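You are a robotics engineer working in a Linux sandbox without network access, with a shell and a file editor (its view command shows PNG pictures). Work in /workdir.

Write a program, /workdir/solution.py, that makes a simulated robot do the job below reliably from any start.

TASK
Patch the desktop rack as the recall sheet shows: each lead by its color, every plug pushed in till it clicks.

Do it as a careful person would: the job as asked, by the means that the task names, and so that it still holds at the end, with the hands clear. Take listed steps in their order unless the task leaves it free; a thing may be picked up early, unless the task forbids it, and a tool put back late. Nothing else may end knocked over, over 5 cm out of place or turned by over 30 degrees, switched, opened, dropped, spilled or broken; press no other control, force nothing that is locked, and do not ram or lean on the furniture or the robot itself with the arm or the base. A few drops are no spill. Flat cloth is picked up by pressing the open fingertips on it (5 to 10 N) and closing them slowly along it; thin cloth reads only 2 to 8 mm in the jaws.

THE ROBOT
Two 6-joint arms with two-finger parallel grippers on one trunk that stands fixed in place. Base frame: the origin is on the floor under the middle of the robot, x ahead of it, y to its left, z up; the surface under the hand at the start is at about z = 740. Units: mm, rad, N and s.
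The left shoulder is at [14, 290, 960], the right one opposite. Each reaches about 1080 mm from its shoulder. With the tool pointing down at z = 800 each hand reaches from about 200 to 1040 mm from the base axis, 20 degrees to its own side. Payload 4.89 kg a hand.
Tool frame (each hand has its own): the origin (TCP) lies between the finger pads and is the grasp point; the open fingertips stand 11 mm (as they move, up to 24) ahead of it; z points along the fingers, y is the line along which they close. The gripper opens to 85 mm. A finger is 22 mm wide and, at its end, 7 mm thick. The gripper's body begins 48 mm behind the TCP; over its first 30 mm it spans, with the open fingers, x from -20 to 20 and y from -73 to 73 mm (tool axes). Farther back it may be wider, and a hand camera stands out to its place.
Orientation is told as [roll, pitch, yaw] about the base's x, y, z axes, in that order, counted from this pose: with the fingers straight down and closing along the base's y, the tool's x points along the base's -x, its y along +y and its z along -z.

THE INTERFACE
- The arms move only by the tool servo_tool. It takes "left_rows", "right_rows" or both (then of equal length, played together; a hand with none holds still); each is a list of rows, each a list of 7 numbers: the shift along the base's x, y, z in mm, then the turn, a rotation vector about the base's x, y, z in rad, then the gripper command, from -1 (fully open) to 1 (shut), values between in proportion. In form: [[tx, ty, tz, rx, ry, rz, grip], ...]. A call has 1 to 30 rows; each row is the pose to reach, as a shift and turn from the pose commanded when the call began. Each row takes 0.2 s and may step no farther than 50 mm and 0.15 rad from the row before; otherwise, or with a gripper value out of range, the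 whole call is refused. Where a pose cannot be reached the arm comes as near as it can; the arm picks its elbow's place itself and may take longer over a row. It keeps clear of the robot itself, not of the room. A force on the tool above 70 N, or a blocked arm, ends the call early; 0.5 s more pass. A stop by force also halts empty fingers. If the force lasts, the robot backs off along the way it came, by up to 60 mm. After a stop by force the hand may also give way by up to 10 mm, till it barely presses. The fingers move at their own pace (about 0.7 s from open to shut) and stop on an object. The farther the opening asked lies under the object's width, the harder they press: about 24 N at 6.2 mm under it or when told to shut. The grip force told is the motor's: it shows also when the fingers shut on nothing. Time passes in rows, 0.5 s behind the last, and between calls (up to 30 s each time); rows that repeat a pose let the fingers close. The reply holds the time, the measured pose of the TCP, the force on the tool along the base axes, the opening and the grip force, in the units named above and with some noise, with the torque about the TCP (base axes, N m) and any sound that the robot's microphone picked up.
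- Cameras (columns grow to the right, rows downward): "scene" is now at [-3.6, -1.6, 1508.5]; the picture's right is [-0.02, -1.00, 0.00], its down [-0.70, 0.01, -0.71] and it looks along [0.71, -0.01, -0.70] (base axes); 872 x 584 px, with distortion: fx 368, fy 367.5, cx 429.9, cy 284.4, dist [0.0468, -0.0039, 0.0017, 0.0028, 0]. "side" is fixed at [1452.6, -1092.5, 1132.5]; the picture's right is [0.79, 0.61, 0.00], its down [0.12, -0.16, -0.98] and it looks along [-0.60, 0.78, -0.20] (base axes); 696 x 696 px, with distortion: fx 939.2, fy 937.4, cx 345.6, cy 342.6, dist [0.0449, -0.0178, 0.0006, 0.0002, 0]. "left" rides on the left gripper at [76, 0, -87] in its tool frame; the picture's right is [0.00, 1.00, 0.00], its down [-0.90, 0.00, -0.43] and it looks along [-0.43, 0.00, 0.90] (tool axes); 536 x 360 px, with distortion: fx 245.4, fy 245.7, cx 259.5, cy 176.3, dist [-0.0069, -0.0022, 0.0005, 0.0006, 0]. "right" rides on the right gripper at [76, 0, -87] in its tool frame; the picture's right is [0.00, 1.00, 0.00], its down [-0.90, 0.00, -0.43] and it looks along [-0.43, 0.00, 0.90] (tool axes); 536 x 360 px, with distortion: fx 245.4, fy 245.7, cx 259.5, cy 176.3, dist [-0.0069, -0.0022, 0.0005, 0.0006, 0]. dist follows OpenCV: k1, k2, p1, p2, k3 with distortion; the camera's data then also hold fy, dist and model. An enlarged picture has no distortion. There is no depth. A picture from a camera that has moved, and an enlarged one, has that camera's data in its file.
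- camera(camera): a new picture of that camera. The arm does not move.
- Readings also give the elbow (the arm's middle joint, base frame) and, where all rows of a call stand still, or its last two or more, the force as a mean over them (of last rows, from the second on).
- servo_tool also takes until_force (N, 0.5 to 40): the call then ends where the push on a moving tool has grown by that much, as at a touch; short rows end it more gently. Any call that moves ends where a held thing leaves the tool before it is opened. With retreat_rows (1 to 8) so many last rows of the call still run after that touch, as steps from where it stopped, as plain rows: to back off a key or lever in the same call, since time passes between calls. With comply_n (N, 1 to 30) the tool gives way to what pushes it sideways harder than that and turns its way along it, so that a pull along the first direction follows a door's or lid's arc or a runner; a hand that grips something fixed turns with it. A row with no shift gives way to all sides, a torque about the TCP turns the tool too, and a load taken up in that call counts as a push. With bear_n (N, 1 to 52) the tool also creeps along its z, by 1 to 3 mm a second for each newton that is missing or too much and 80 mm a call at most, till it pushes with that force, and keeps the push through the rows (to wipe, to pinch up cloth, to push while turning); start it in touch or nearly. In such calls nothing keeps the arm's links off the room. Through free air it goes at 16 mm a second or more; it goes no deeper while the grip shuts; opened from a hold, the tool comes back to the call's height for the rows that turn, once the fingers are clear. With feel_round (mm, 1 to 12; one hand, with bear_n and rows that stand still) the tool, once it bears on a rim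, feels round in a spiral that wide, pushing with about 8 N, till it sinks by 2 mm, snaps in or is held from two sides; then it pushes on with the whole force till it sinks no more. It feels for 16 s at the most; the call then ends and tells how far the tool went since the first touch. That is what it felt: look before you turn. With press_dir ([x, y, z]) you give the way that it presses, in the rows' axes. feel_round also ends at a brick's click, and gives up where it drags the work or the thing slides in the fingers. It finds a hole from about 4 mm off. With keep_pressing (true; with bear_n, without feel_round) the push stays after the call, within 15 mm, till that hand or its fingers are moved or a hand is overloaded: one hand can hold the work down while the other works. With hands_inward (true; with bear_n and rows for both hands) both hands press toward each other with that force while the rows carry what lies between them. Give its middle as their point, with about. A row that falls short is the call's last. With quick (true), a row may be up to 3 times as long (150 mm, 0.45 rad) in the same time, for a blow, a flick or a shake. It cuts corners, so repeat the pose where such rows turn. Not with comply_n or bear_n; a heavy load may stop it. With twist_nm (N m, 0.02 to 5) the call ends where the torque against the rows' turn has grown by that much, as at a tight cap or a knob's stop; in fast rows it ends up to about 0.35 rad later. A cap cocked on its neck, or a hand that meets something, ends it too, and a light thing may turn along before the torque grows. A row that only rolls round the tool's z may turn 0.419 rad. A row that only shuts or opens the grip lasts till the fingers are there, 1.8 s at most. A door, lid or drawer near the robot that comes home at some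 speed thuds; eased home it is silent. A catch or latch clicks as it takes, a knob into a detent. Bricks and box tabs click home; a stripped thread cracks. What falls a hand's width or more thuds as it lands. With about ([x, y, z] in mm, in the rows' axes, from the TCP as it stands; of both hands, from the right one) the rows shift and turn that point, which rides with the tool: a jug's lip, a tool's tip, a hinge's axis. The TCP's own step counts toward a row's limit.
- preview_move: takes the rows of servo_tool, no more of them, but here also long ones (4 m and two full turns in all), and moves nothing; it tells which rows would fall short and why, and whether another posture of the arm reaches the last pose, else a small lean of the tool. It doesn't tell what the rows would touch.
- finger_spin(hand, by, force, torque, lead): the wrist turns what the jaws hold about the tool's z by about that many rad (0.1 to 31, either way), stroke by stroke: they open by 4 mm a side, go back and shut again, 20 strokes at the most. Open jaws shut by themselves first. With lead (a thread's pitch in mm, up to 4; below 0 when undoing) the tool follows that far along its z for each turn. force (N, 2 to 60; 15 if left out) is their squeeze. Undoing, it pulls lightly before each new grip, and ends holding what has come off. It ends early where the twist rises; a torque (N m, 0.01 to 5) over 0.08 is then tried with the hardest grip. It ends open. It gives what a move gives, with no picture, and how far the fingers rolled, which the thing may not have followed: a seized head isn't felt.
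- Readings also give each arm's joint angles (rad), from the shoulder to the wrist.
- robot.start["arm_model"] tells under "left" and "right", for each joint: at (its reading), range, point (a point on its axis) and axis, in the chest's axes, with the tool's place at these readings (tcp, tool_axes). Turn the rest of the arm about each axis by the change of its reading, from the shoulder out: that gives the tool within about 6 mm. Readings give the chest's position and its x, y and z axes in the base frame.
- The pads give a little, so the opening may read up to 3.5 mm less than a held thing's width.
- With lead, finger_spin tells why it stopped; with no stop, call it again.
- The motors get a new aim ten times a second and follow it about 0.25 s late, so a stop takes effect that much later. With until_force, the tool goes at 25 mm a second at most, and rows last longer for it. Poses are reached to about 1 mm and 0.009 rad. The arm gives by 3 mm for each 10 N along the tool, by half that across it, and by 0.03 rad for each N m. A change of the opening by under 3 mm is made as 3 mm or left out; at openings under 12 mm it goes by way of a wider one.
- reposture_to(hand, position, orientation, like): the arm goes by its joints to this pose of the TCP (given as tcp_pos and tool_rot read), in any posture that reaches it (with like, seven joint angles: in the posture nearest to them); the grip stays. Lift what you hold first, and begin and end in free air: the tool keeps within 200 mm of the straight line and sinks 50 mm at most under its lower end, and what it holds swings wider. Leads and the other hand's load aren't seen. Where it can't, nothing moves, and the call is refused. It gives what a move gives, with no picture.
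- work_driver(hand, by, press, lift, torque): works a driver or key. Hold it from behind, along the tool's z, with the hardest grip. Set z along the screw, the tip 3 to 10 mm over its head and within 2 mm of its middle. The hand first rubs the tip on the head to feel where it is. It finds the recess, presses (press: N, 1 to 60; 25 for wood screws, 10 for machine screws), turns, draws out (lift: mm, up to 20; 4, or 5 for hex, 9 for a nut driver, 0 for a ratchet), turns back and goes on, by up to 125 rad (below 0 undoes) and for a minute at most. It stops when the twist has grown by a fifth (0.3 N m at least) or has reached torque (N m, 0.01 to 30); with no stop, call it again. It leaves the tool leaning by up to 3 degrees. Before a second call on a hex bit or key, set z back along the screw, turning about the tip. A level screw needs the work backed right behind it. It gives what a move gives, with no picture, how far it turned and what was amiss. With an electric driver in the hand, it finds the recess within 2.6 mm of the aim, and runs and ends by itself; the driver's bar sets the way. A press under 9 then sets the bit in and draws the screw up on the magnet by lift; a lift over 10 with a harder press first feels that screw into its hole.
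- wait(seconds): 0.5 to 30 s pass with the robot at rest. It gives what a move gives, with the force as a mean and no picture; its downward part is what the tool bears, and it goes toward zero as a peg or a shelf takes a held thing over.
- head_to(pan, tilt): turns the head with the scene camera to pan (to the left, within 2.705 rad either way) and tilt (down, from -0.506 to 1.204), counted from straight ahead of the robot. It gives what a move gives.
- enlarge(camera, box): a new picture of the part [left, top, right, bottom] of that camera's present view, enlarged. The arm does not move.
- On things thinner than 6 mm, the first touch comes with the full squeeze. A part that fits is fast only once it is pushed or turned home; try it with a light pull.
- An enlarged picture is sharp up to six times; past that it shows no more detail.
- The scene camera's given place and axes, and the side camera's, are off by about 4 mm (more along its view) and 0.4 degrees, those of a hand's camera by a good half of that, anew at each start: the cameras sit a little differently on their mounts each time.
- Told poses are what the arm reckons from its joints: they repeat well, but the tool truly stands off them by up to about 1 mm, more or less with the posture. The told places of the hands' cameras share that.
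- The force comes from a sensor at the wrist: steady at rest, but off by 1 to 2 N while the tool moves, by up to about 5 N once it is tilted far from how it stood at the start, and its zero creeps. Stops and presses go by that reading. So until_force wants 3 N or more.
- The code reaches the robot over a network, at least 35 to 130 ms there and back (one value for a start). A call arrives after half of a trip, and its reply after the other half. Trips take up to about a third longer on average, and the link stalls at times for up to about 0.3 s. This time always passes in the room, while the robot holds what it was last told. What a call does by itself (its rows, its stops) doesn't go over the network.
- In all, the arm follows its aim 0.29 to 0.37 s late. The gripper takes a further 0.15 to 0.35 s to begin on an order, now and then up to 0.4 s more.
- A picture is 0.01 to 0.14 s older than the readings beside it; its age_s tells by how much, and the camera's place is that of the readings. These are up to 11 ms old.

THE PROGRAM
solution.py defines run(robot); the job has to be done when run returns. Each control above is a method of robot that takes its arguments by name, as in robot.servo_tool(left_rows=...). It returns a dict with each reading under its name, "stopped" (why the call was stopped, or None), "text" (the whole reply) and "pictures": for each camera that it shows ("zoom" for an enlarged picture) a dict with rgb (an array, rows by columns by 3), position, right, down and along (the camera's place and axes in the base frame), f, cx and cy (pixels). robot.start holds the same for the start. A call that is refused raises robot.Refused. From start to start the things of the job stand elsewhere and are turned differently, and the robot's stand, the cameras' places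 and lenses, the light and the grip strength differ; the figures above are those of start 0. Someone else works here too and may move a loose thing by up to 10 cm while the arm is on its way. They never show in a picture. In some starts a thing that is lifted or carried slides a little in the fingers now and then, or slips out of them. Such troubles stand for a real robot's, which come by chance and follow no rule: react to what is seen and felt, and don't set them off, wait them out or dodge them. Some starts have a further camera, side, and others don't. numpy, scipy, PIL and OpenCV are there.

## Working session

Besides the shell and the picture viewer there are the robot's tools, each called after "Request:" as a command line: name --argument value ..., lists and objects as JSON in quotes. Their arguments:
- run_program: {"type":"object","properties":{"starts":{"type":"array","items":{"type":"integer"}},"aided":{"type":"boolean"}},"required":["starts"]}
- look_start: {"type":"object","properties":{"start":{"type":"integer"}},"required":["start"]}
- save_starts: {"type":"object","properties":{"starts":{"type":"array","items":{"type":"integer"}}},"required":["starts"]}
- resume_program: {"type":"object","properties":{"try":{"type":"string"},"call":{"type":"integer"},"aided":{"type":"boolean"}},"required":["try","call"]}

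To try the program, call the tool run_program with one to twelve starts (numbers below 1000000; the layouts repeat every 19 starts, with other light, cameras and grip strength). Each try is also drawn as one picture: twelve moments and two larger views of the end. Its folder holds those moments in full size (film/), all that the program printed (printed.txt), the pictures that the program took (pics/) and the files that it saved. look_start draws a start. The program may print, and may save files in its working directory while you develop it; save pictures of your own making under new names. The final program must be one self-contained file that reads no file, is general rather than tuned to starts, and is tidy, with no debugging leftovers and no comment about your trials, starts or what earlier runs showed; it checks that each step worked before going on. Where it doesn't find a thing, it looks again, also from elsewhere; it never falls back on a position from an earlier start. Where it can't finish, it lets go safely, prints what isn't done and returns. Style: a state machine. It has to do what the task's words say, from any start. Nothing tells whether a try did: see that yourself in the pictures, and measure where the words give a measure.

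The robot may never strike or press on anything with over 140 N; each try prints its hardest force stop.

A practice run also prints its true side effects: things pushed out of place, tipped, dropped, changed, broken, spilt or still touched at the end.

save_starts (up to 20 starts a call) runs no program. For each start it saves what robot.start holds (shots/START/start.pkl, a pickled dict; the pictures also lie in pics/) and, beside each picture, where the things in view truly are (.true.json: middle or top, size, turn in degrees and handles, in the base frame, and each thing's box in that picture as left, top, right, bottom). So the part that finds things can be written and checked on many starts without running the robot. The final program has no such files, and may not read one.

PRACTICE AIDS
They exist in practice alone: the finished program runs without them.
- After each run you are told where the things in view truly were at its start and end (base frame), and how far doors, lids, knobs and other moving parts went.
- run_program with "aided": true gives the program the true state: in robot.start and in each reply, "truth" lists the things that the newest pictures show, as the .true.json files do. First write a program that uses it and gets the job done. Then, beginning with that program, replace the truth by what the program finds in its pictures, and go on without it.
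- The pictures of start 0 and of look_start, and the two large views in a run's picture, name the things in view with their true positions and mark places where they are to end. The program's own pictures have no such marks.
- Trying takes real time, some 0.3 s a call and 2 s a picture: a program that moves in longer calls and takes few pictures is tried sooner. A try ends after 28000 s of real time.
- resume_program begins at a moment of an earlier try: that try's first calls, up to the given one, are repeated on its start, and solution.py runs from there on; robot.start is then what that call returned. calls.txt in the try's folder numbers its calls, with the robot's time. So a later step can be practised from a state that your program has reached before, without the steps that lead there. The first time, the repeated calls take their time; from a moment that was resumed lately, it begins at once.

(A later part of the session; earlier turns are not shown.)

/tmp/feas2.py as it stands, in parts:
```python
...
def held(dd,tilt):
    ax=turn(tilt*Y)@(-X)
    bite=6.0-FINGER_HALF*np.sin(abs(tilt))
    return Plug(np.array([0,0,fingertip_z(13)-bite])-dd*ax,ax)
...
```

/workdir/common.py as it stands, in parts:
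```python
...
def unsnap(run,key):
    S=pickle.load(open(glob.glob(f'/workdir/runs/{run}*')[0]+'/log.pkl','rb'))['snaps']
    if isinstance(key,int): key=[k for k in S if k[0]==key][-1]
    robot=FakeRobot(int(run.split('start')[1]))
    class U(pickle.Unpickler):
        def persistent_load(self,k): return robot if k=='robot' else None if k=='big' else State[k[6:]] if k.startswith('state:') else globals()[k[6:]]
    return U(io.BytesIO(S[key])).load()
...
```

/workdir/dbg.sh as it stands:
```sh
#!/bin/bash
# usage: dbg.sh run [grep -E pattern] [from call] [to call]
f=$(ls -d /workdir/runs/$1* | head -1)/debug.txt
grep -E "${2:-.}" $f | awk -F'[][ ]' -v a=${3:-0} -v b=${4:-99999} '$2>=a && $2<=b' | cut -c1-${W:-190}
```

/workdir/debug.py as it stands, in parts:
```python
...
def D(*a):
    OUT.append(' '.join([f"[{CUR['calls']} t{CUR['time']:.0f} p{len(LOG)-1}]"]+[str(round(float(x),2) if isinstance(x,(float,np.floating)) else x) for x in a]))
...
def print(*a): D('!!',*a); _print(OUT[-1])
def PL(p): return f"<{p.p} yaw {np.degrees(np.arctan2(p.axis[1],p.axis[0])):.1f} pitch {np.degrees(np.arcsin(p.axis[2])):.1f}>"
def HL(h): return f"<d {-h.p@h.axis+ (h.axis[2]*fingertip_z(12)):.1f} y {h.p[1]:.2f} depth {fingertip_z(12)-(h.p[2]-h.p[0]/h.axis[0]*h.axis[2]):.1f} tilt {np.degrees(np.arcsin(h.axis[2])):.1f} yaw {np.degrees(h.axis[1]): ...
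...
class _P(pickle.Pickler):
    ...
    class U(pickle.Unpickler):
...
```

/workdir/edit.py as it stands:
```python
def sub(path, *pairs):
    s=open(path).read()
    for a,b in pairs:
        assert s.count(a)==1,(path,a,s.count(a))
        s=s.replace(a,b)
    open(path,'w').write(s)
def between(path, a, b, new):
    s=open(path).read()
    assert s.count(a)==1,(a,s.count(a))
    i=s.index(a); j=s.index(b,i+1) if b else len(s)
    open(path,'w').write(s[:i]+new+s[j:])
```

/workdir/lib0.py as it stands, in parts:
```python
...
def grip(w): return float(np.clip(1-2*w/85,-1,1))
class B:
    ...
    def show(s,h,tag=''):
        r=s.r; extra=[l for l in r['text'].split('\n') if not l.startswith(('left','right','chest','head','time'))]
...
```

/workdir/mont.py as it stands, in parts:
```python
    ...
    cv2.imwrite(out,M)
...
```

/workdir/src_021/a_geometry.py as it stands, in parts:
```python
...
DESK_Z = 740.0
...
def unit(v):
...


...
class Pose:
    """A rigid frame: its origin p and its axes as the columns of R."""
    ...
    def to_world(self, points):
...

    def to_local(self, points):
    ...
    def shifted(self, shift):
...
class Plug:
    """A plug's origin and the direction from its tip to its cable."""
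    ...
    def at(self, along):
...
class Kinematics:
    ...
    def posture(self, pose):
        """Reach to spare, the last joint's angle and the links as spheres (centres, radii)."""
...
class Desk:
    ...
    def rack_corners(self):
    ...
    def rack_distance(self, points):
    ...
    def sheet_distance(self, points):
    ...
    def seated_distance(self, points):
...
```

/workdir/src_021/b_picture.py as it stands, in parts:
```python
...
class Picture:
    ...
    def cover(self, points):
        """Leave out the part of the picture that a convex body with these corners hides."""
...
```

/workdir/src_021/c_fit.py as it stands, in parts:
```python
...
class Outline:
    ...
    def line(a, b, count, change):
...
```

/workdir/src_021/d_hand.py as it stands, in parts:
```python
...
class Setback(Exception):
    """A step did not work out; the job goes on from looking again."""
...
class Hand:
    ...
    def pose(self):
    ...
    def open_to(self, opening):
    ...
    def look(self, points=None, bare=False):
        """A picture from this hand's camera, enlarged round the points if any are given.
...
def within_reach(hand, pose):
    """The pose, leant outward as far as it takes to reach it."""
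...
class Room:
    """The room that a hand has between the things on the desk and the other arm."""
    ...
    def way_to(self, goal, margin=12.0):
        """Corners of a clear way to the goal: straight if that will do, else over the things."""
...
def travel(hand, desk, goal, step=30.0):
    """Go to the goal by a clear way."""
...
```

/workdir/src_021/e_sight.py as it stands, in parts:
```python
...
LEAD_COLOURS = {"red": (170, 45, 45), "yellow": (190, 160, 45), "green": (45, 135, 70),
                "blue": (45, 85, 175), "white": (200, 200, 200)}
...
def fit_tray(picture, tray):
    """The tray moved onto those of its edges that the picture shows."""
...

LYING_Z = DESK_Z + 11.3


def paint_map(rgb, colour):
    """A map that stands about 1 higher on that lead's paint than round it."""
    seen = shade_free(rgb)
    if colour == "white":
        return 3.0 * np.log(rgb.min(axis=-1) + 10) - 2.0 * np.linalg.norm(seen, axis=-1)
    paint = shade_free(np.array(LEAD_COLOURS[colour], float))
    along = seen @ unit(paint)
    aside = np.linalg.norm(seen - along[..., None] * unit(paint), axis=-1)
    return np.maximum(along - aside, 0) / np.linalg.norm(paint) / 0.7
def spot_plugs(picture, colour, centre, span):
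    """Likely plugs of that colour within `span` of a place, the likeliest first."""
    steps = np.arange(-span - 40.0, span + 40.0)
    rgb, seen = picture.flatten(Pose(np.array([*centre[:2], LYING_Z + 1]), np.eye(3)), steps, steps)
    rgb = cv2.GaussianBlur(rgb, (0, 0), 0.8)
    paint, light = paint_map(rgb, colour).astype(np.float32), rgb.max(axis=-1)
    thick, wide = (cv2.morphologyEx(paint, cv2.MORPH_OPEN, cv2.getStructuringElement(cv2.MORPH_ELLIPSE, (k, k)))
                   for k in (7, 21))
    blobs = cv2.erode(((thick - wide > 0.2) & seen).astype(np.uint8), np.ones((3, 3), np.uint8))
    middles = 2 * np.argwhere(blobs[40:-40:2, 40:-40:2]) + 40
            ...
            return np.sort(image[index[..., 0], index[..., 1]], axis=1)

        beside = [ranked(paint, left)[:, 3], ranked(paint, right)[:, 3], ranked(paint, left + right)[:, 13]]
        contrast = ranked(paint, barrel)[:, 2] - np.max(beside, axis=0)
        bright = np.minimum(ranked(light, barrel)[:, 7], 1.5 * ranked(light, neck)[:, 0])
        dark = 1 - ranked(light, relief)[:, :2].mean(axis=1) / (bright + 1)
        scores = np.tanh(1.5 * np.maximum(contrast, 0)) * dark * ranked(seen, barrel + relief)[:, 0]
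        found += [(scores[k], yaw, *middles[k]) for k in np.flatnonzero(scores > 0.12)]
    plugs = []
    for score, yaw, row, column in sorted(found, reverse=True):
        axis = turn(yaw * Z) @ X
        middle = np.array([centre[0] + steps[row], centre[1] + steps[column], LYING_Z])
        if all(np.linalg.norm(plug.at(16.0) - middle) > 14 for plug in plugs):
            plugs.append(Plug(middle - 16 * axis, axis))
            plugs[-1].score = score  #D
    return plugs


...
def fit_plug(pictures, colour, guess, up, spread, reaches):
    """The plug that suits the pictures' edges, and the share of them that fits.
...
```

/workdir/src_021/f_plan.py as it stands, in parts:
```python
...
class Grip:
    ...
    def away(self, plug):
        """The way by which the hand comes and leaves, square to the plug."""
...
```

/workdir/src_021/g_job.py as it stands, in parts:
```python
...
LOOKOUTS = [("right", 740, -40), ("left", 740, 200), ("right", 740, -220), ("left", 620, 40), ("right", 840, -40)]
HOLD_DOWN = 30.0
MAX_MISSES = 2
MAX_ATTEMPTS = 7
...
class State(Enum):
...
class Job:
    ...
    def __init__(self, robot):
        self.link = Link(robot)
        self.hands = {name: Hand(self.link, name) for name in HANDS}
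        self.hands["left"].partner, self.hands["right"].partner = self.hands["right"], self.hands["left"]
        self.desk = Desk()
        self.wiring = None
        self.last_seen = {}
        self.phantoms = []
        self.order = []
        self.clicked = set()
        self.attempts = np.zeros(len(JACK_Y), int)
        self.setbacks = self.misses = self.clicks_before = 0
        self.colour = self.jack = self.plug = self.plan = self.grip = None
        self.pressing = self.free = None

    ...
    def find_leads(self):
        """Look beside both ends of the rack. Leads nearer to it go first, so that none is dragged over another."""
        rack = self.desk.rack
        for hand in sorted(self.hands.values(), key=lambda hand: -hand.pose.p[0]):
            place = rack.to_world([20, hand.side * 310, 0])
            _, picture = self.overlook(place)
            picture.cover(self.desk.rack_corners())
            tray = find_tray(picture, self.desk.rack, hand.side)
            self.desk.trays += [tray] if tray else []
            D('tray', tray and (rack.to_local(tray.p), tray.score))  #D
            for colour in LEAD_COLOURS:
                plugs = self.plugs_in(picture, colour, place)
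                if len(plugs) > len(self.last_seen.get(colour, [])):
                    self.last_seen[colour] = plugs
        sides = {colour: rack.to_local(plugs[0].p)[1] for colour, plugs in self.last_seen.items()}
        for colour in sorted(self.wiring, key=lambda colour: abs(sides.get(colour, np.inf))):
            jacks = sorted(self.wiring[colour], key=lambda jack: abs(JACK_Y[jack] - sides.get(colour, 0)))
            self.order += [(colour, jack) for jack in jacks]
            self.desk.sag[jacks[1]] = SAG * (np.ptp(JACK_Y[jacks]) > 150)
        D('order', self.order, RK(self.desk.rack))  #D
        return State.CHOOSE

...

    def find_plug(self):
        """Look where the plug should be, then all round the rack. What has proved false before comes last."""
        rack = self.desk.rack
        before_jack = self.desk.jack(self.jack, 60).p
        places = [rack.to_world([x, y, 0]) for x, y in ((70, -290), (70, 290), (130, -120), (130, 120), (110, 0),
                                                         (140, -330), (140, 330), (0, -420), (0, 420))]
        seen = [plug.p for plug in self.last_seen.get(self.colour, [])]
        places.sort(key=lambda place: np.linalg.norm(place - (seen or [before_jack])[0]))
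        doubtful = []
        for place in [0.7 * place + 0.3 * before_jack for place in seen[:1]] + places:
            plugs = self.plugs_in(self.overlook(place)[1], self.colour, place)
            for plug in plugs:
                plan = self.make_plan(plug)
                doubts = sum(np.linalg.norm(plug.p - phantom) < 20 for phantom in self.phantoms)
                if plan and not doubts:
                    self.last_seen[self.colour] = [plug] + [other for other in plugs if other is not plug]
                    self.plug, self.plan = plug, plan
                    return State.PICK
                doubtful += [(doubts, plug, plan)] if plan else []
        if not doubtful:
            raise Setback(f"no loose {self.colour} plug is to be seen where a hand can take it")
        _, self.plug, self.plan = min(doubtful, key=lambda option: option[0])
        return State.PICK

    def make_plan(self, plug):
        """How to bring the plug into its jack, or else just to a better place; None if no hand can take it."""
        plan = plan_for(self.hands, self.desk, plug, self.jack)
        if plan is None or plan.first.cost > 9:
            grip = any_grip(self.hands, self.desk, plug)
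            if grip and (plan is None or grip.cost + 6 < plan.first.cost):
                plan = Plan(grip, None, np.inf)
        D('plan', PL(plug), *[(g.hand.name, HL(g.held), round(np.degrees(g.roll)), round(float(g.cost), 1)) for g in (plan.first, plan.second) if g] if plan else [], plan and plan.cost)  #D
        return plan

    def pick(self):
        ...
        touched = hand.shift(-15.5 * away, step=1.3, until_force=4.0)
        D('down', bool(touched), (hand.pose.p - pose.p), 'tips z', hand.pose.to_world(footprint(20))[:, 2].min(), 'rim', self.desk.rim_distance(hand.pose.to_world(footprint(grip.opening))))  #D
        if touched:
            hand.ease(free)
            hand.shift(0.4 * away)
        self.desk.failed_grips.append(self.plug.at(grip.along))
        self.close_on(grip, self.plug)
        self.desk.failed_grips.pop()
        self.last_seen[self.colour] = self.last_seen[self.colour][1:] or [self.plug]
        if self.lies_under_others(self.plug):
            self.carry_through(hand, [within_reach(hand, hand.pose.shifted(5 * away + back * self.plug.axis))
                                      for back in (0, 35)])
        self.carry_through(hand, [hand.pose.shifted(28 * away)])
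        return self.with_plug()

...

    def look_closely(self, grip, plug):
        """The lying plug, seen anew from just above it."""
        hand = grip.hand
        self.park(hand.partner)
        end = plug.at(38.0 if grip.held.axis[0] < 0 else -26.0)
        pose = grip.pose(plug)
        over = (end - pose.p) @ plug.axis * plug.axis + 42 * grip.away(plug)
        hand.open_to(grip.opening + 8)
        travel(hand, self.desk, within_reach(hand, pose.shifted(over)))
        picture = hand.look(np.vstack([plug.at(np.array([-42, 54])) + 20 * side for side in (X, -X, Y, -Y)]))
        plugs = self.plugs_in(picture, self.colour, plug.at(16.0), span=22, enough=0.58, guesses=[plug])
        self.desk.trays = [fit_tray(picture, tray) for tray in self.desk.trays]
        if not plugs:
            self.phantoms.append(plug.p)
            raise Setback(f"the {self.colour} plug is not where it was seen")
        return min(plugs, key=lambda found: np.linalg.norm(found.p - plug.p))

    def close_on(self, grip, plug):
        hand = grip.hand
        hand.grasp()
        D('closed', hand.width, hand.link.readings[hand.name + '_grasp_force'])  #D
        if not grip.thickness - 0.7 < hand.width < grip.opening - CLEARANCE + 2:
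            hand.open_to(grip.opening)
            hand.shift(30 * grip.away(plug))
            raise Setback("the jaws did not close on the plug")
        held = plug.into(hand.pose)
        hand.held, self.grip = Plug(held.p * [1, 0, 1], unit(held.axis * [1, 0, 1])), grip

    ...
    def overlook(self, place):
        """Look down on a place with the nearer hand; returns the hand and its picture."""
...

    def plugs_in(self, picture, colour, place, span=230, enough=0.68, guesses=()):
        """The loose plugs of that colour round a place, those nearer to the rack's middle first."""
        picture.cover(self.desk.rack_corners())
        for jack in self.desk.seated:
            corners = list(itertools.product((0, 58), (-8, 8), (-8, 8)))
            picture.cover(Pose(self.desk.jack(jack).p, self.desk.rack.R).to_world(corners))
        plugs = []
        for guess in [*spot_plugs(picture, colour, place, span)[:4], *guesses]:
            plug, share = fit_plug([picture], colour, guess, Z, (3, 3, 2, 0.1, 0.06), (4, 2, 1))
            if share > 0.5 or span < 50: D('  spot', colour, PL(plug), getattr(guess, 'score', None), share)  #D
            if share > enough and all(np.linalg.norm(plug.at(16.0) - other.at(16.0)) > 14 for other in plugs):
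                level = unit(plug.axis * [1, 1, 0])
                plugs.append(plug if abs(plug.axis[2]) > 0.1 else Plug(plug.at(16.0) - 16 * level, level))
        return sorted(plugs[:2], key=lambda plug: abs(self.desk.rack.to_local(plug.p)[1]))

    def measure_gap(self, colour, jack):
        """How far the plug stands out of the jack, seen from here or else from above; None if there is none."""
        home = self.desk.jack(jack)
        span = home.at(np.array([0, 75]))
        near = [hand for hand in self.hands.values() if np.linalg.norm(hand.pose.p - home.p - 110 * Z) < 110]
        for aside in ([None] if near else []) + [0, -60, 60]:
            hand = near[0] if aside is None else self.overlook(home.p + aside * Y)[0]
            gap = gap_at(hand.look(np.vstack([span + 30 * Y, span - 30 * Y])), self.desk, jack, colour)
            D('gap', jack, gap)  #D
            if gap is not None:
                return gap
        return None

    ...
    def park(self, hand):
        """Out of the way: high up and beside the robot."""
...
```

```bash
cd /workdir; python3 stats.py 022 | cut -c1-200; ./dbg.sh 022_start561347 '.' 0 15 | cut -c1-160; echo ...; ./dbg.sh 022_start561347 '==|spot|plan|!!|down|closed|put|cali' 84 200 | cut -c1-200
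```

```text
022_start197880 grip 25.9 HO 1 LD 0 RG 0 felt 1 adv 9 push 10 !! 0 | dd 1.3 dt 2.2 mindepth 4.8 hs 0.74 | rack [3.3  2.   0.59] 0.83 | gaps -0.25 0 cal [0.95 0.97] Fmax 23.9
022_start201815 grip 31.9 HO 0 LD 0 RG 0 felt 2 adv 8 push 10 !! 0 | dd 1.1 dt 3.0 mindepth 3.9 hs 0.71 | rack [4.  1.3 0.6] 0.75 | gaps -0.75 0 cal [0.96 0.97] Fmax 24.0
022_start239484 grip 34.7 HO 1 LD 0 RG 0 felt 0 adv 11 push 10 !! 0 | dd 0.7 dt 0.6 mindepth 3.1 hs 0.86 | rack [3.2  3.6  0.36] 0.77 | gaps 0.0 0 cal [0.96 0.95] Fmax 24.4
022_start320889 grip 21.6 HO 1 LD 0 RG 0 felt 0 adv 11 push 10 !! 0 | dd 1.3 dt 0.8 mindepth 2.7 hs 0.85 | rack [1.5  3.1  0.43] 0.79 | gaps -0.5 0 cal [0.88 0.95] Fmax 23.7
022_start362586 grip 23.8 HO 0 LD 0 RG 0 felt 0 adv 10 push 10 !! 0 | dd 1.4 dt 3.3 mindepth 5.1 hs 0.79 | rack [1.5 1.9 0.3] 0.73 | gaps -0.75 0 cal [0.96 0.96] Fmax 23.7
022_start371374 grip 43.7 HO 1 LD 0 RG 0 felt 2 adv 8 push 10 !! 0 | dd 1.4 dt 4.0 mindepth 3.6 hs 0.72 | rack [5.1  1.5  1.39] 0.83 | gaps 0.25 0 cal [0.95 0.96] Fmax 22.8
022_start425724 grip 27.8 HO 1 LD 0 RG 0 felt 0 adv 11 push 11 !! 0 | dd 1.2 dt 0.7 mindepth 3.1 hs 0.83 | rack [2.4  1.7  0.51] 0.78 | gaps -0.5 0 cal [0.87 0.96] Fmax 25.0
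022_start54382 grip 28.7 HO 3 LD 0 RG 0 felt 0 adv 10 push 10 !! 0 | dd 1.0 dt 0.9 mindepth 2.3 hs 0.84 | rack [1.4  2.5  0.53] 0.76 | gaps -0.25 0 cal [0.88 0.95] Fmax 23.5
022_start561347 grip 43.0 HO 1 LD 0 RG 0 felt 0 adv 10 push 10 !! 6 | dd 2.3 dt 0.7 mindepth 3.0 hs 0.8 | rack [2.4  1.6  0.46] 0.84 | gaps -1.0 0 cal [0.96 0.96] Fmax 26.0
022_start565244 grip 32.9 HO 1 LD 0 RG 0 felt 1 adv 9 push 10 !! 0 | dd 0.8 dt 3.5 mindepth 3.6 hs 0.73 | rack [2.3  1.2  0.63] 0.76 | gaps -0.5 0 cal [0.88 0.97] Fmax 23.7
022_start715039 grip 39.7 HO 1 LD 0 RG 1 felt 0 adv 10 push 11 !! 0 | dd 1.5 dt 0.6 mindepth 3.3 hs 0.8 | rack [1.6  1.1  0.58] 0.8 | gaps 0.75 0 cal [0.96 0.98] Fmax 25.3
022_start884221 grip 30.6 HO 3 LD 0 RG 0 felt 0 adv 10 push 10 !! 0 | dd 0.8 dt 1.2 mindepth 2.9 hs 0.83 | rack [2.7  2.5  0.55] 0.79 | gaps -1.0 0 cal [0.96 0.95] Fmax 25.7
[0 t0 p-1] == FIND_RACK None None
[4 t9 p0] rack <[800.7  53.9 742.5] 0.01> 0.58 0.83
[4 t9 p0] == READ_SHEET None None
[8 t18 p2] sheet <[725.6  48.8 739. ] -0.27> 0.8 0.98 {'red': [0, 3], 'yellow': [1, 4], 'green': [2, 7], 'blue': [6, 9], 'white': [5, 8]}
[8 t18 p2] == FIND_LEADS None None
[10 t23 p3] calibrate left [ 2.8 -0.4 -0.6] 0.96
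[11 t23 p4] track <[798.6  56.1 740. ] -0.02> shown 0.14 share 0.98
[11 t23 p4] tray (array([211.1, 203.1,  11.5]), (np.float64(0.9378266649382736), np.float64(0.9149986585841203)))
[11 t23 p4]   spot blue <[792.4 444.1 752.2] yaw 0.0 pitch -1.4> 0.78 0.87
[11 t23 p4]   spot blue <[792.3 404.2 751.7] yaw 0.3 pitch -0.8> 0.73 0.91
[11 t23 p4]   spot blue <[866.9 398.4 749.9] yaw 171.9 pitch -3.0> 0.23 0.56
[11 t23 p4]   spot white <[791.9 344.4 751.7] yaw 0.2 pitch 1.1> 0.7 0.88
[11 t23 p4]   spot white <[791.8 304.5 751.8] yaw 0.1 pitch 0.2> 0.64 0.86
[11 t23 p4]   spot white <[972.5 459.5 751.5] yaw 4.6 pitch -3.6> 0.33 0.66
[14 t42 p5] calibrate right [0.5 1.2 6.3] 0.96
[15 t42 p6] track <[799.9  55.1 740.3] -0.22> shown 0.19 share 1.0
[15 t42 p6] tray (array([ 201.1, -201.6,   11.8]), (np.float64(0.8582459297024185), np.float64(0.8175806134094794)))
[15 t42 p6]   spot red <[ 784.8 -180.6  750.7] yaw 3.6 pitch -2.8> 0.73 0.84
[15 t42 p6]   spot red <[ 787.3 -221.1  749.9] yaw 5.4 pitch -1.6> 0.71 0.96
[15 t42 p6]   spot yellow <[ 791.5 -296.1  750.5] yaw 2.8 pitch -2.5> 0.72 0.89
[15 t42 p6]   spot yellow <[ 789.1 -256.5  750.6] yaw 3.6 pitch -2.6> 0.7 0.93
[15 t42 p6]   spot green <[ 793.5 -331.9  751.1] yaw 2.0 pitch -3.9> 0.67 0.83
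[15 t42 p6]   spot green <[ 795.8 -371.4  751.4] yaw 1.7 pitch -2.8> 0.61 0.81
[15 t42 p6] order [('red', 0), ('red', 3), ('white', 8), ('white', 5), ('yellow', 1), ('yellow', 4), ('blue', 9), ('blue', 6), ('green', 2), ('green', 7)] <[799
[15 t42 p6] == CHOOSE None None
[15 t42 p6] == FIND_PLUG red 0
...
[84 t240 p14] == CHOOSE red 3
[84 t240 p14] == FIND_PLUG white 8
[87 t251 p15]   spot white <[792.1 304.5 751.1] yaw -0.6 pitch -0.2> 0.82 0.91
[87 t251 p15]   spot white <[792.3 344.5 751.3] yaw -0.8 pitch -0.4> 0.81 0.91
[87 t251 p15]   spot white <[1016.1  509.3  750.7] yaw -100.1 pitch 0.4> 0.13 0.53
[87 t251 p15] plan <[792.1 304.5 751. ] yaw -0.6 pitch -0.0> ('left', '<d 22.0 y 0.00 depth 5.7 tilt 0.0 yaw 0.0>', 0, 0.0) 0.0
[87 t251 p15] == PICK white 8
[90 t262 p16]   spot white <[794.1 304.6 747.4] yaw -0.5 pitch 0.4> 0.84 0.88
[90 t262 p16]   spot white <[791.7 304.4 754.4] yaw -0.2 pitch -4.1> None 0.95
[90 t262 p16] plan <[794.1 304.6 747.5] yaw -0.5 pitch 0.0> ('left', '<d 22.0 y 0.00 depth 5.7 tilt 0.0 yaw 0.0>', 0, 0.0) 0.0
[94 t273 p16] down True [-0.5 -0.3  2.9] tips z 744.84 rim 26.97
[98 t278 p16] closed 12.5 43.3
[99 t280 p16] == AIM white 8
[103 t293 p18] == STEADY white 8
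[106 t304 p18] == INSERT white 8
[110 t313 p18] == ADVANCE white 8
[112 t317 p18] == PUSH white 8
[119 t330 p18] == CHOOSE white 8
[119 t330 p18] == FIND_PLUG white 5
[122 t336 p19]   spot white <[853.4 302.8 747.4] yaw -22.8 pitch -0.9> 0.83 0.9
[122 t336 p19]   spot white <[1045.   174.   752.1] yaw 92.5 pitch -3.5> 0.35 0.75
[122 t336 p19]   spot white <[1043.9  194.2  750. ] yaw 79.0 pitch -4.9> 0.26 0.57
[122 t336 p19] plan <[1045.   173.9  751.1] yaw 92.5 pitch -0.0> ('left', '<d 46.1 y 0.00 depth -0.5 tilt -10.0 yaw 0.0>', -18, 7.5) inf
[122 t336 p19] == PICK white 5
[125 t356 p20]   spot white <[1059.3  193.9  750.9] yaw 104.9 pitch -6.9> 0.19 0.4
[125 t356 p20]   spot white <[1044.8  174.7  751.8] yaw 94.0 pitch 2.4> None 0.32
[125 t356 p20] !! PICK: the white plug is not where it was seen
[125 t356 p20] == RECOVER white 5
[125 t356 p20] == FIND_RACK white 5
[128 t365 p21] == CHOOSE white 5
[128 t365 p21] == FIND_PLUG white 5
[131 t376 p22]   spot white <[1172.6  251.1  749.6] yaw -97.3 pitch 3.4> 0.3 0.54
[131 t376 p22]   spot white <[1001.8  -74.5  751.6] yaw 62.8 pitch 3.7> 0.29 0.62
[131 t376 p22]   spot white <[1048.8  191.1  751.9] yaw 67.4 pitch -3.9> 0.25 0.57
[133 t379 p23]   spot white <[1142.1  -26.9  752.6] yaw 116.3 pitch -1.3> 0.47 0.52
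[133 t379 p23]   spot white <[885.1 264.4 751.2] yaw -15.1 pitch 1.4> 0.36 0.53
[133 t379 p23]   spot white <[1047.6  248.4  752.4] yaw -71.9 pitch 1.4> 0.35 0.53
[133 t379 p23]   spot white <[1153.1  274.   749.7] yaw -91.1 pitch 2.2> 0.34 0.62
[135 t382 p24]   spot white <[1118.3  218.8  751. ] yaw -112.6 pitch -0.8> 0.47 0.55
[135 t382 p24]   spot white <[1132.  -146.4  753.3] yaw -84.8 pitch -3.1> 0.4 0.62
[137 t386 p25]   spot white <[1164.2  600.9  750.2] yaw -120.8 pitch 0.9> 0.59 0.64
[137 t386 p25]   spot white <[1100.3  285.4  750.8] yaw -1.3 pitch 4.9> 0.3 0.81
[137 t386 p25] plan <[1100.3  285.4  752.1] yaw -1.3 pitch 0.0> ('left', '<d -15.1 y 0.00 depth -0.1 tilt 30.0 yaw 0.0>', -5, 6.1) ('right', '<d 32.0 y 0.00 depth 6.5 tilt 9.0 yaw 0.0>', 27,
[137 t386 p25] == PICK white 5
[138 t392 p25] !! PICK: there is no clear way for the left arm
[138 t392 p25] == RECOVER white 5
[138 t392 p25] == FIND_RACK white 5
[141 t399 p26] == CHOOSE white 5
[141 t399 p26] == FIND_PLUG white 5
[144 t408 p27]   spot white <[1169.9  423.3  752. ] yaw 81.6 pitch 0.0> 0.3 0.52
[144 t408 p27]   spot white <[1052.5  234.7  750.2] yaw -74.0 pitch 1.2> 0.27 0.52
[146 t413 p28]   spot white <[1163.3  177.2  751.9] yaw 133.8 pitch -0.2> 0.82 0.61
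[146 t413 p28]   spot white <[1165.5  592.   751.4] yaw -130.8 pitch -2.2> 0.61 0.66
[146 t413 p28]   spot white <[1107.1  486.5  751.4] yaw 2.8 pitch -3.0> 0.47 0.75
[146 t413 p28]   spot white <[1050.1  200.4  752.9] yaw 70.6 pitch -1.6> 0.29 0.53
[146 t413 p28] plan <[1107.1  486.5  750.5] yaw 2.8 pitch -0.0> ('left', '<d -14.4 y 0.00 depth 1.2 tilt 30.0 yaw 0.0>', 0, 5.8) ('right', '<d 32.0 y 0.00 depth 6.5 tilt 9.0 yaw 0.0>', 27, 2
[146 t413 p28] == PICK white 5
[147 t427 p28] !! PICK: there is no clear way for the left arm
[147 t427 p28] == RECOVER white 5
[147 t427 p28] == FIND_RACK white 5
[150 t435 p29] == CHOOSE white 5
[150 t435 p29] == FIND_PLUG white 5
[153 t446 p30]   spot white <[1184.3  531.2  753.7] yaw 92.9 pitch -3.3> 0.36 0.69
[153 t446 p30]   spot white <[1112.4  320.7  753.2] yaw -0.3 pitch -0.0> 0.27 0.74
[153 t446 p30]   spot white <[1195.   575.8  752. ] yaw -88.0 pitch -1.0> 0.25 0.65
[153 t446 p30] plan <[1112.4  320.7  753.2] yaw -0.3 pitch -0.0> ('left', '<d -16.0 y 0.00 depth -1.9 tilt 30.0 yaw 0.0>', -12, 8.9) ('right', '<d 32.0 y 0.00 depth 6.5 tilt 9.0 yaw 0.0>', 2
[153 t446 p30] == PICK white 5
[154 t462 p30] !! PICK: there is no clear way for the left arm
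[154 t462 p30] == RECOVER white 5
[154 t462 p30] == FIND_RACK white 5
[157 t470 p31] == CHOOSE white 5
[157 t470 p31] == FIND_PLUG white 5
[160 t484 p32]   spot white <[1289.3  337.3  750.3] yaw -126.6 pitch 1.2> 0.33 0.7
[160 t484 p32]   spot white <[1176.5  473.   753.3] yaw -96.8 pitch -5.6> 0.29 0.61
[160 t484 p32]   spot white <[1049.2  240.8  754.9] yaw -72.9 pitch -0.5> 0.22 0.59
[160 t484 p32] plan <[1289.3  337.3  750.7] yaw -126.6 pitch 0.0> None
[162 t506 p33]   spot white <[1167.3  593.   751.2] yaw -134.6 pitch 0.6> 0.43 0.52
[162 t506 p33]   spot white <[1051.9  201.   750.5] yaw 77.7 pitch 3.9> 0.37 0.59
[164 t515 p34]   spot white <[1157.4  279.9  749.4] yaw -166.1 pitch 3.0> 0.45 0.69
[164 t515 p34]   spot white <[1041.4  183.9  750.6] yaw 56.5 pitch -4.1> 0.35 0.55
[164 t515 p34] plan <[1157.4  279.9  750.2] yaw -166.1 pitch 0.0> ('left', '<d 48.5 y 0.00 depth -4.2 tilt -36.0 yaw 0.0>', 18, 13.3) inf
[164 t515 p34] == PICK white 5
[165 t532 p34] !! PICK: there is no clear way for the left arm
[165 t532 p34] == RECOVER white 5
[165 t532 p34] == FIND_RACK white 5
[168 t541 p35] == CHOOSE white 5
[168 t541 p35] == FIND_PLUG white 5
[171 t556 p36]   spot white <[1272.2  284.8  751.2] yaw 75.2 pitch -3.9> 0.31 0.71
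[171 t556 p36]   spot white <[1106.6  211.6  751.3] yaw 2.7 pitch 4.8> 0.28 0.64
[171 t556 p36]   spot white <[1309.9  303.1  750.1] yaw 95.9 pitch 2.8> 0.25 0.61
[171 t556 p36] plan <[1272.2  284.8  750.1] yaw 75.2 pitch -0.0> None
[173 t575 p37]   spot white <[1170.   175.3  751.2] yaw 140.6 pitch -4.7> 0.83 0.59
[173 t575 p37]   spot white <[1167.2  594.2  752.3] yaw -129.4 pitch -3.4> 0.6 0.53
[173 t575 p37]   spot white <[1106.   482.8  749.9] yaw 10.7 pitch -0.7> 0.52 0.74
[173 t575 p37]   spot white <[1051.8  201.   751.8] yaw 77.8 pitch 2.6> 0.36 0.61
[173 t575 p37] plan <[1106.   482.8  749.7] yaw 10.7 pitch -0.0> ('left', '<d -15.1 y 0.00 depth -0.1 tilt 30.0 yaw 0.0>', -5, 5.8) ('right', '<d 32.0 y 0.00 depth 6.5 tilt 9.0 yaw 0.0>', 27
[173 t575 p37] == PICK white 5
[174 t591 p37] !! PICK: there is no clear way for the left arm
[174 t591 p37] == RECOVER white 5
[174 t591 p37] == FIND_RACK white 5
[177 t600 p38] == CHOOSE white 5
[177 t600 p38] == FIND_PLUG white 5
[180 t613 p39]   spot white <[1198.3  542.9  749.9] yaw 105.1 pitch 0.9> 0.32 0.54
[180 t613 p39]   spot white <[1180.6  529.4  753.3] yaw 82.7 pitch -0.3> 0.3 0.72
[180 t613 p39]   spot white <[1171.8  416.9  749.5] yaw -120.4 pitch 4.7> 0.23 0.69
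[180 t613 p39] plan <[1171.9  416.9  750.8] yaw -120.4 pitch 0.0> None
[180 t613 p39] plan <[1180.6  529.4  753.2] yaw 82.7 pitch -0.0> None
[182 t642 p40]   spot white <[1169.1  182.4  751.3] yaw 139.2 pitch -3.0> 0.71 0.63
[182 t642 p40]   spot white <[1051.   199.8  751.4] yaw 79.0 pitch 0.2> 0.36 0.52
[182 t642 p40]   spot white <[1179.4  499.4  751.2] yaw -163.6 pitch -3.5> 0.36 0.78
[182 t642 p40] plan <[1179.5  499.4  750.2] yaw -163.6 pitch -0.0> None
[184 t653 p41]   spot white <[852.4 302.  749. ] yaw -23.1 pitch -0.1> 0.71 0.88
[184 t653 p41]   spot white <[1079.1  453.3  751.6] yaw 25.7 pitch -7.2> 0.65 0.65
[184 t653 p41] plan <[852.4 302.  749. ] yaw -23.1 pitch -0.0> ('left', '<d 25.4 y 0.00 depth 4.9 tilt 5.0 yaw 0.0>', 0, 0.3) 0.33
[184 t653 p41] == PICK white 5
[187 t667 p42]   spot white <[854.8 302.5 747.4] yaw -23.7 pitch 0.2> 0.82 0.86
[187 t667 p42]   spot white <[843.7 280.9 750.8] yaw -27.9 pitch 0.5> 0.14 0.36
[187 t667 p42]   spot white <[852.1 303.5 753.1] yaw -23.3 pitch -1.8> None 0.93
[187 t667 p42] plan <[854.8 302.5 747.5] yaw -23.7 pitch 0.0> ('left', '<d 25.4 y 0.00 depth 4.9 tilt 5.0 yaw 0.0>', 0, 0.3) 0.33
[191 t683 p42] down True [-0.1  0.1  3.1] tips z 744.83 rim 11.08
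[195 t688 p42] closed 12.7 42.3
[196 t689 p42] == AIM white 5
[200 t704 p44] == STEADY white 5
```

```bash
cd /workdir && cat > t_spots.py <<'E'
import re,glob,sys,numpy as np,cv2
T=[];F=[];U=[]
for f in sorted(g for a in ('017','018','019','020','021','022') for g in glob.glob(f'/workdir/runs/{a}*/debug.txt')):
    L=open(f).read().split('\n'); st=None; spots=[]; good=[]; last=None; rack=None
    for i,l in enumerate(L):
        m=re.search(r'== (\w+)',l)
        if m: st=m[1]
        m=re.search(r'track <\[ *(\S+) +(\S+)',l)
        if m: rack=np.array([float(m[1]),float(m[2])])
        m=re.search(r'spot (\w+) <\[ *(\S+) +(\S+) +(\S+) *\] yaw (\S+) pitch (\S+)> (\S+) (\S+)',l)
        if m and st in('FIND_PLUG','FIND_LEADS') and m[7]!='None': spots.append((i,m[1],np.array([float(m[2]),float(m[3])]),float(m[5]),float(m[7]),float(m[8]),rack,l))
        m=re.search(r'plan <\[ *(\S+) +(\S+)',l)
        if m: last=np.array([float(m[1]),float(m[2])])
        m=re.search(r'closed (\S+)',l)
        if m and st=='PICK' and float(m[1])>5: good.append(last)
    for i,c,p,yaw,sc,sh,rack,l in spots:
        if any(np.linalg.norm(p-g)<8 for g in good): T.append((sc,sh,c,f,l))
        elif p[0]-rack[0]>200: F.append((sc,sh,c,f,l))
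        else: U.append((sc,sh,c,f,l))
im=np.full((620,1020,3),255,np.uint8)
for k in range(11):
    cv2.line(im,(10+100*k,0),(10+100*k,620),(220,220,220)); cv2.putText(im,f'{k/10}',(12+100*k,615),0,0.4,(0,0,0))
for k in range(5,11):
    y=int(10+(1-k/10)*1100); cv2.line(im,(0,y),(1020,y),(220,220,220)); cv2.putText(im,f'{k/10}',(0,y),0,0.4,(0,0,0))
rng=np.random.default_rng(0)
for S,col in ((U,(160,160,160)),(F,(0,0,255)),(T,(0,160,0))):
    for sc,sh,*_ in S: cv2.circle(im,(int(10+1000*sc+rng.uniform(-4,4)),int(10+(1-sh)*1100+rng.uniform(-4,4))),2,col,-1)
cv2.imwrite('view/m.png',im); print(len(T),len(F),len(U))
for t in sorted(T,key=lambda t:t[1]+0.4*t[0])[:12]: print('T',t[3].split('/')[-2],t[4])
for t in sorted(F,key=lambda t:-t[1]-0.4*t[0])[:8]: print('F',t[3].split('/')[-2],t[4])
E
python3 t_spots.py
```

```text
1040 321 1315
T 021_start1907 [12 t20 p5]   spot white <[ 796.4 -282.5  753. ] yaw 161.2 pitch -1.5> 0.29 0.54
T 021_start1904 [15 t49 p6]   spot white <[ 847.7 -116.3  756. ] yaw 179.8 pitch -1.1> 0.18 0.6
T 020_start64 [10 t14 p4]   spot white <[ 795.  -280.9  751.4] yaw 166.6 pitch 5.7> 0.36 0.56
T 019_start50 [497 t1068 p75]   spot green <[ 953.4 -330.8  749. ] yaw 50.3 pitch -0.2> 0.49 0.68
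T 019_start48 [578 t1452 p123]   spot green <[ 953.9 -233.6  750.6] yaw 38.6 pitch -2.1> 0.48 0.76
T 018_start24 [333 t773 p43]   spot green <[ 801.7 -236.9  751.3] yaw 48.2 pitch 0.0> 0.56 0.76
T 018_start41 [352 t796 p45]   spot green <[ 874.3 -355.8  751. ] yaw 56.1 pitch -0.2> 0.46 0.8
T 019_start42 [645 t1304 p134]   spot green <[ 961.3 -179.9  750.3] yaw 49.8 pitch 0.9> 0.53 0.79
T 020_start74 [15 t30 p6]   spot green <[ 834.8 -334.7  750.4] yaw -3.1 pitch -1.2> 0.43 0.83
T 022_start54382 [362 t895 p45]   spot green <[ 961.4 -178.5  751.3] yaw 50.6 pitch 1.6> 0.54 0.79
T 018_start30 [326 t748 p43]   spot green <[ 906.8 -235.8  751. ] yaw 50.4 pitch -1.6> 0.57 0.78
T 020_start74 [476 t1071 p66]   spot green <[ 948.7 -243.5  750.9] yaw 50.4 pitch 1.1> 0.4 0.85
F 019_start56 [216 t484 p36]   spot white <[1196.1  600.6  753.5] yaw 84.4 pitch 0.5> 0.37 0.81
F 020_start67 [116 t247 p18]   spot white <[1173.2   45.5  752.6] yaw 144.5 pitch -3.2> 0.61 0.71
F 022_start561347 [173 t575 p37]   spot white <[1106.   482.8  749.9] yaw 10.7 pitch -0.7> 0.52 0.74
F 019_start56 [243 t551 p47]   spot white <[1190.2  596.6  753.5] yaw 83.1 pitch 0.3> 0.36 0.8
F 022_start561347 [146 t413 p28]   spot white <[1163.3  177.2  751.9] yaw 133.8 pitch -0.2> 0.82 0.61
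F 022_start561347 [146 t413 p28]   spot white <[1107.1  486.5  751.4] yaw 2.8 pitch -3.0> 0.47 0.75
F 022_start561347 [137 t386 p25]   spot white <[1100.3  285.4  750.8] yaw -1.3 pitch 4.9> 0.3 0.81
F 019_start56 [324 t753 p80]   spot white <[1184.2  593.5  750.2] yaw 81.9 pitch -0.9> 0.39 0.77
```

View /workdir/view/m.png

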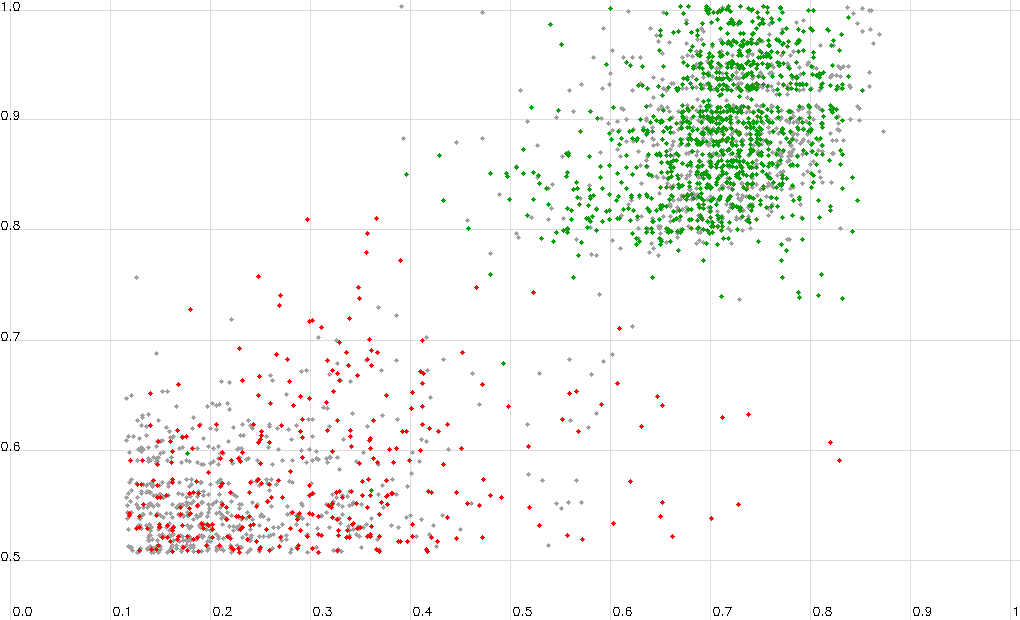

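```bash
cd /workdir && cat > t_way.py <<'E'
from common import *
for run,key in (('020_start61',(446,'PICK')),('020_start67',(392,'PICK')),('022_start561347',(137,'PICK'))):
    job,_=unsnap(run,key); grip=job.plan.first; hand=grip.hand; plug=job.plug; desk=job.desk
    print(run,PL(plug),HL(grip.held),np.degrees(grip.roll),desk.seated)
    hand.link.readings[hand.name+'_width']=grip.opening+8
    end = plug.at(38.0 if grip.held.axis[0] < 0 else -26.0); pose = grip.pose(plug)
    room=Room(hand,desk)
    for part,up in ((1,42),(0.5,42),(0,42),(0,25),(0,13),(1,70)):
        goal=within_reach(hand,pose.shifted(part*(end - pose.p) @ plug.axis * plug.axis + up * grip.away(plug)))
        pts=goal.to_world(room.skin); reach,twist,sp,rad=hand.arm.posture(goal)
        try: way=len(room.way_to(goal))
        except Setback: way=None
        print('  ',part,up,'at',round(room.at(goal),1),'reach',round(reach),'twist',round(twist,2),'rack',round(desk.rack_distance(pts).min(),1),'seated',round(desk.seated_distance(pts),1),'sheet',round((desk.sheet_distance(sp)-rad).min()),'way',way)
E
python3 t_way.py
```

```text
020_start61 <[928.1  98.4 749.4] yaw -32.7 pitch -0.0> <d 29.6 y 0.00 depth -1.3 tilt 20.0 yaw 0.0> -14.999999999999998 {0: 'red', 3: 'red', 8: 'white', 1: 'yellow'}
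   1 42 at -2.6 reach 82 twist 2.74 rack -2.6 seated 42.0 sheet 51 way None
   0.5 42 at 15.1 reach 60 twist 2.75 rack 15.1 seated 31.1 sheet 44 way 4
   0 42 at 25.4 reach 37 twist 2.76 rack 29.3 seated 25.4 sheet 33 way 4
   0 25 at 14.6 reach 39 twist 2.77 rack 18.5 seated 14.6 sheet 23 way 4
   0 13 at 11.7 reach 41 twist 2.77 rack 12.3 seated 12.2 sheet 16 way 4
   1 70 at 5.7 reach 77 twist 2.73 rack 5.7 seated 62.1 sheet 70 way 1
020_start67 <[969.7  87.9 751.8] yaw -51.9 pitch -7.7> <d -14.1 y 0.00 depth 2.6 tilt 20.0 yaw 0.0> 0.0 {0: 'red', 3: 'red', 8: 'white', 5: 'white', 1: 'yellow'}
   1 42 at -2.3 reach 17 twist -0.68 rack 24.8 seated 42.1 sheet 2 way None
   0.5 42 at 15.5 reach 19 twist -0.71 rack 34.1 seated 28.3 sheet 20 way 1
   0 42 at 20.1 reach 18 twist -0.73 rack 26.5 seated 20.1 sheet 37 way 1
   0 25 at 15.5 reach 21 twist -0.73 rack 16.1 seated 15.5 sheet 32 way 3
   0 13 at 11.4 reach 14 twist -0.73 rack 11.4 seated 14.5 sheet 26 way 3
   1 70 at 2.7 reach 12 twist -0.68 rack 50.7 seated 65.7 sheet 7 way 1
022_start561347 <[1100.3  285.4  752.1] yaw -1.3 pitch 0.0> <d -15.1 y 0.00 depth -0.1 tilt 30.0 yaw 0.0> -5.0 {0: 'red', 3: 'red', 8: 'white'}
   1 42 at -100.0 reach -51 twist 0.0 rack 155.7 seated 163.9 sheet 26 way None
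   0.5 42 at 17.9 reach 13 twist 0.02 rack 115.6 seated 128.7 sheet 22 way 1
   0 42 at 32.6 reach 15 twist -0.0 rack 99.7 seated 131.3 sheet 37 way 1
   0 25 at 27.6 reach 15 twist -0.0 rack 93.9 seated 122.2 sheet 32 way 1
   0 13 at 18.3 reach 14 twist 0.0 rack 91.5 seated 116.4 sheet 28 way 1
   1 70 at -100.0 reach -52 twist -0.0 rack 165.5 seated 179.3 sheet 21 way None
```

```bash
cd /workdir && python3 - <<'E'
from edit import *
sub('src/e_sight.py',
('''LYING_Z = DESK_Z + 11.3

''','''LYING_Z = DESK_Z + 11.3
SURE = 0.97


@dataclass
class Sighting:
    """A plug that a picture seems to show. With a sureness over SURE it is beyond doubt."""
    plug: Plug
    sureness: float

'''),
('''    """Likely plugs of that colour within `span` of a place, the likeliest first."""''','''    """Rough sightings of plugs of that colour within `span` of a place, the likeliest first."""'''),
('''    plugs = []
    for score, yaw, row, column in sorted(found, reverse=True):''','''    sightings = []
    for score, yaw, row, column in sorted(found, reverse=True):'''),
('''        if all(np.linalg.norm(plug.at(16.0) - middle) > 14 for plug in plugs):
            plugs.append(Plug(middle - 16 * axis, axis))
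            plugs[-1].score = score  #D
    return plugs
''','''        if all(np.linalg.norm(other.plug.at(16.0) - middle) > 14 for other in sightings):
            sightings.append(Sighting(Plug(middle - 16 * axis, axis), 0.4 * score))
    return sightings
'''))
between('src/g_job.py','    def plugs_in(','    def measure_gap(','''    def sightings_in(self, picture, colour, place, span=230, enough=0.66, guesses=()):
        """The loose plugs of that colour round a place, the surest first."""
        picture.cover(self.desk.rack_corners())
        for jack in self.desk.seated:
            corners = list(itertools.product((0, 58), (-8, 8), (-8, 8)))
            picture.cover(Pose(self.desk.jack(jack).p, self.desk.rack.R).to_world(corners))
        sightings = []
        for rough in spot_plugs(picture, colour, place, span)[:4] + [Sighting(plug, 0.0) for plug in guesses]:
            plug, share = fit_plug([picture], colour, rough.plug, Z, (3, 3, 2, 0.1, 0.06), (4, 2, 1))
            if share > 0.5 or span < 50: D('  spot', colour, PL(plug), rough.sureness / 0.4, share)  #D
            middle, level = plug.at(16.0), unit(plug.axis * [1, 1, 0])
            if share > enough and all(np.linalg.norm(middle - other.plug.at(16.0)) > 14 for other in sightings):
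                doubts = sum(np.linalg.norm(plug.p - phantom) < 20 for phantom in self.phantoms)
                plug = plug if abs(plug.axis[2]) > 0.1 else Plug(middle - 16 * level, level)
                sightings.append(Sighting(plug, rough.sureness + share - 0.15 * doubts))
        return sorted(sightings, key=lambda sighting: -sighting.sureness)

    def sure_plugs(self, sightings):
        """The plugs that are beyond doubt, the one nearer to the rack's middle first."""
        plugs = [sighting.plug for sighting in sightings if sighting.sureness > SURE]
        return sorted(plugs[:2], key=lambda plug: abs(self.desk.rack.to_local(plug.p)[1]))

''')
between('src/g_job.py','    def find_plug(','    def make_plan(','''    def find_plug(self):
        """Look where the plug should be, then all round the rack. Doubtful sightings come last."""
        rack = self.desk.rack
        before_jack = self.desk.jack(self.jack, 60).p
        places = [rack.to_world([x, y, 0]) for x, y in SEARCH_PLACES]
        seen = [plug.p for plug in self.last_seen[self.colour]]
        places.sort(key=lambda place: np.linalg.norm(place - (seen or [before_jack])[0]))
        doubtful = []
        for place in [0.7 * place + 0.3 * before_jack for place in seen[:1]] + places:
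            sightings = self.sightings_in(self.overlook(place)[1], self.colour, place)
            sure = self.sure_plugs(sightings)
            if self.settle_on(sure):
                self.last_seen[self.colour] = sure
                return State.PICK
            doubtful += [sighting for sighting in sightings if sighting.sureness <= SURE]
        doubtful.sort(key=lambda sighting: -sighting.sureness)
        if self.settle_on([sighting.plug for sighting in doubtful[:8]]):
            return State.PICK
        raise Setback(f"no loose {self.colour} plug is to be seen where a hand can take it")

    def settle_on(self, plugs):
        """Go for the first of these plugs that a hand can take; False if there is none."""
        for self.plug in plugs:
            self.plan = self.make_plan(self.plug)
            if self.plan:
                return True
        return False

''')
between('src/g_job.py','    def look_closely(','    def close_on(','''    def look_closely(self, grip, plug):
        """The lying plug, seen anew from just above it; the fingers stand past its end if there is room."""
        hand, pose = grip.hand, grip.pose(plug)
        self.park(hand.partner)
        hand.open_to(grip.opening + 8)
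        past = (plug.at(38.0 if grip.held.axis[0] < 0 else -26.0) - pose.p) @ plug.axis * plug.axis
        views = [within_reach(hand, pose.shifted(part * past + 42 * grip.away(plug))) for part in (1, 0.7, 0.4, 0)]
        room = Room(hand, self.desk)
        self.phantoms.append(plug.p)
        travel(hand, self.desk, max(views, key=lambda view: min(room.at(view), 6.0)))
        picture = hand.look(np.vstack([plug.at(np.array([-42, 54])) + 20 * side for side in (X, -X, Y, -Y)]))
        sightings = self.sightings_in(picture, self.colour, plug.at(16.0), span=22, enough=0.58, guesses=[plug])
        self.desk.trays = [fit_tray(picture, tray) for tray in self.desk.trays]
        if not sightings:
            raise Setback(f"the {self.colour} plug is not where it was seen")
        self.phantoms.pop()
        return min((sighting.plug for sighting in sightings), key=lambda found: np.linalg.norm(found.p - plug.p))

''')
sub('src/g_job.py',
('''HOLD_DOWN = 30.0
''','''SEARCH_PLACES = [(70, -290), (70, 290), (130, -120), (130, 120), (110, 0), (140, -330), (140, 330), (0, -420), (0, 420)]
HOLD_DOWN = 30.0
'''),
('        self.last_seen = {}\n','        self.last_seen = {colour: [] for colour in LEAD_COLOURS}\n'),
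('''                plugs = self.plugs_in(picture, colour, place)
                if len(plugs) > len(self.last_seen.get(colour, [])):
                    self.last_seen[colour] = plugs
        sides = {colour: rack.to_local(plugs[0].p)[1] for colour, plugs in self.last_seen.items()}
''','''                plugs = self.sure_plugs(self.sightings_in(picture, colour, place))
                self.last_seen[colour] = max(self.last_seen[colour], plugs, key=len)
        sides = {colour: rack.to_local(plugs[0].p)[1] for colour, plugs in self.last_seen.items() if plugs}
'''),
('''        self.last_seen[self.colour] = self.last_seen[self.colour][1:] or [self.plug]
''','''        others = [plug for plug in self.last_seen[self.colour] if np.linalg.norm(plug.p - self.plug.p) > 12]
        self.last_seen[self.colour] = others or [self.plug]
'''))
E
grep -n "plugs_in\|last_seen" src/*.py | cut -c1-170
```

```text
src/g_job.py:42:        self.last_seen = {colour: [] for colour in LEAD_COLOURS}
src/g_job.py:131:                self.last_seen[colour] = max(self.last_seen[colour], plugs, key=len)
src/g_job.py:132:        sides = {colour: rack.to_local(plugs[0].p)[1] for colour, plugs in self.last_seen.items() if plugs}
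src/g_job.py:155:        seen = [plug.p for plug in self.last_seen[self.colour]]
src/g_job.py:162:                self.last_seen[self.colour] = sure
src/g_job.py:212:        others = [plug for plug in self.last_seen[self.colour] if np.linalg.norm(plug.p - self.plug.p) > 12]
src/g_job.py:213:        self.last_seen[self.colour] = others or [self.plug]
src/g_job.py:295:        loose = [plug for colour, plugs in self.last_seen.items() for plug in plugs
src/g_job.py:571:            self.last_seen[self.colour], hand.held = [hand.held.out_of(hand.pose)], None
src/g_job.py:617:        self.last_seen[self.colour] = [hand.held.out_of(hand.pose)]
```

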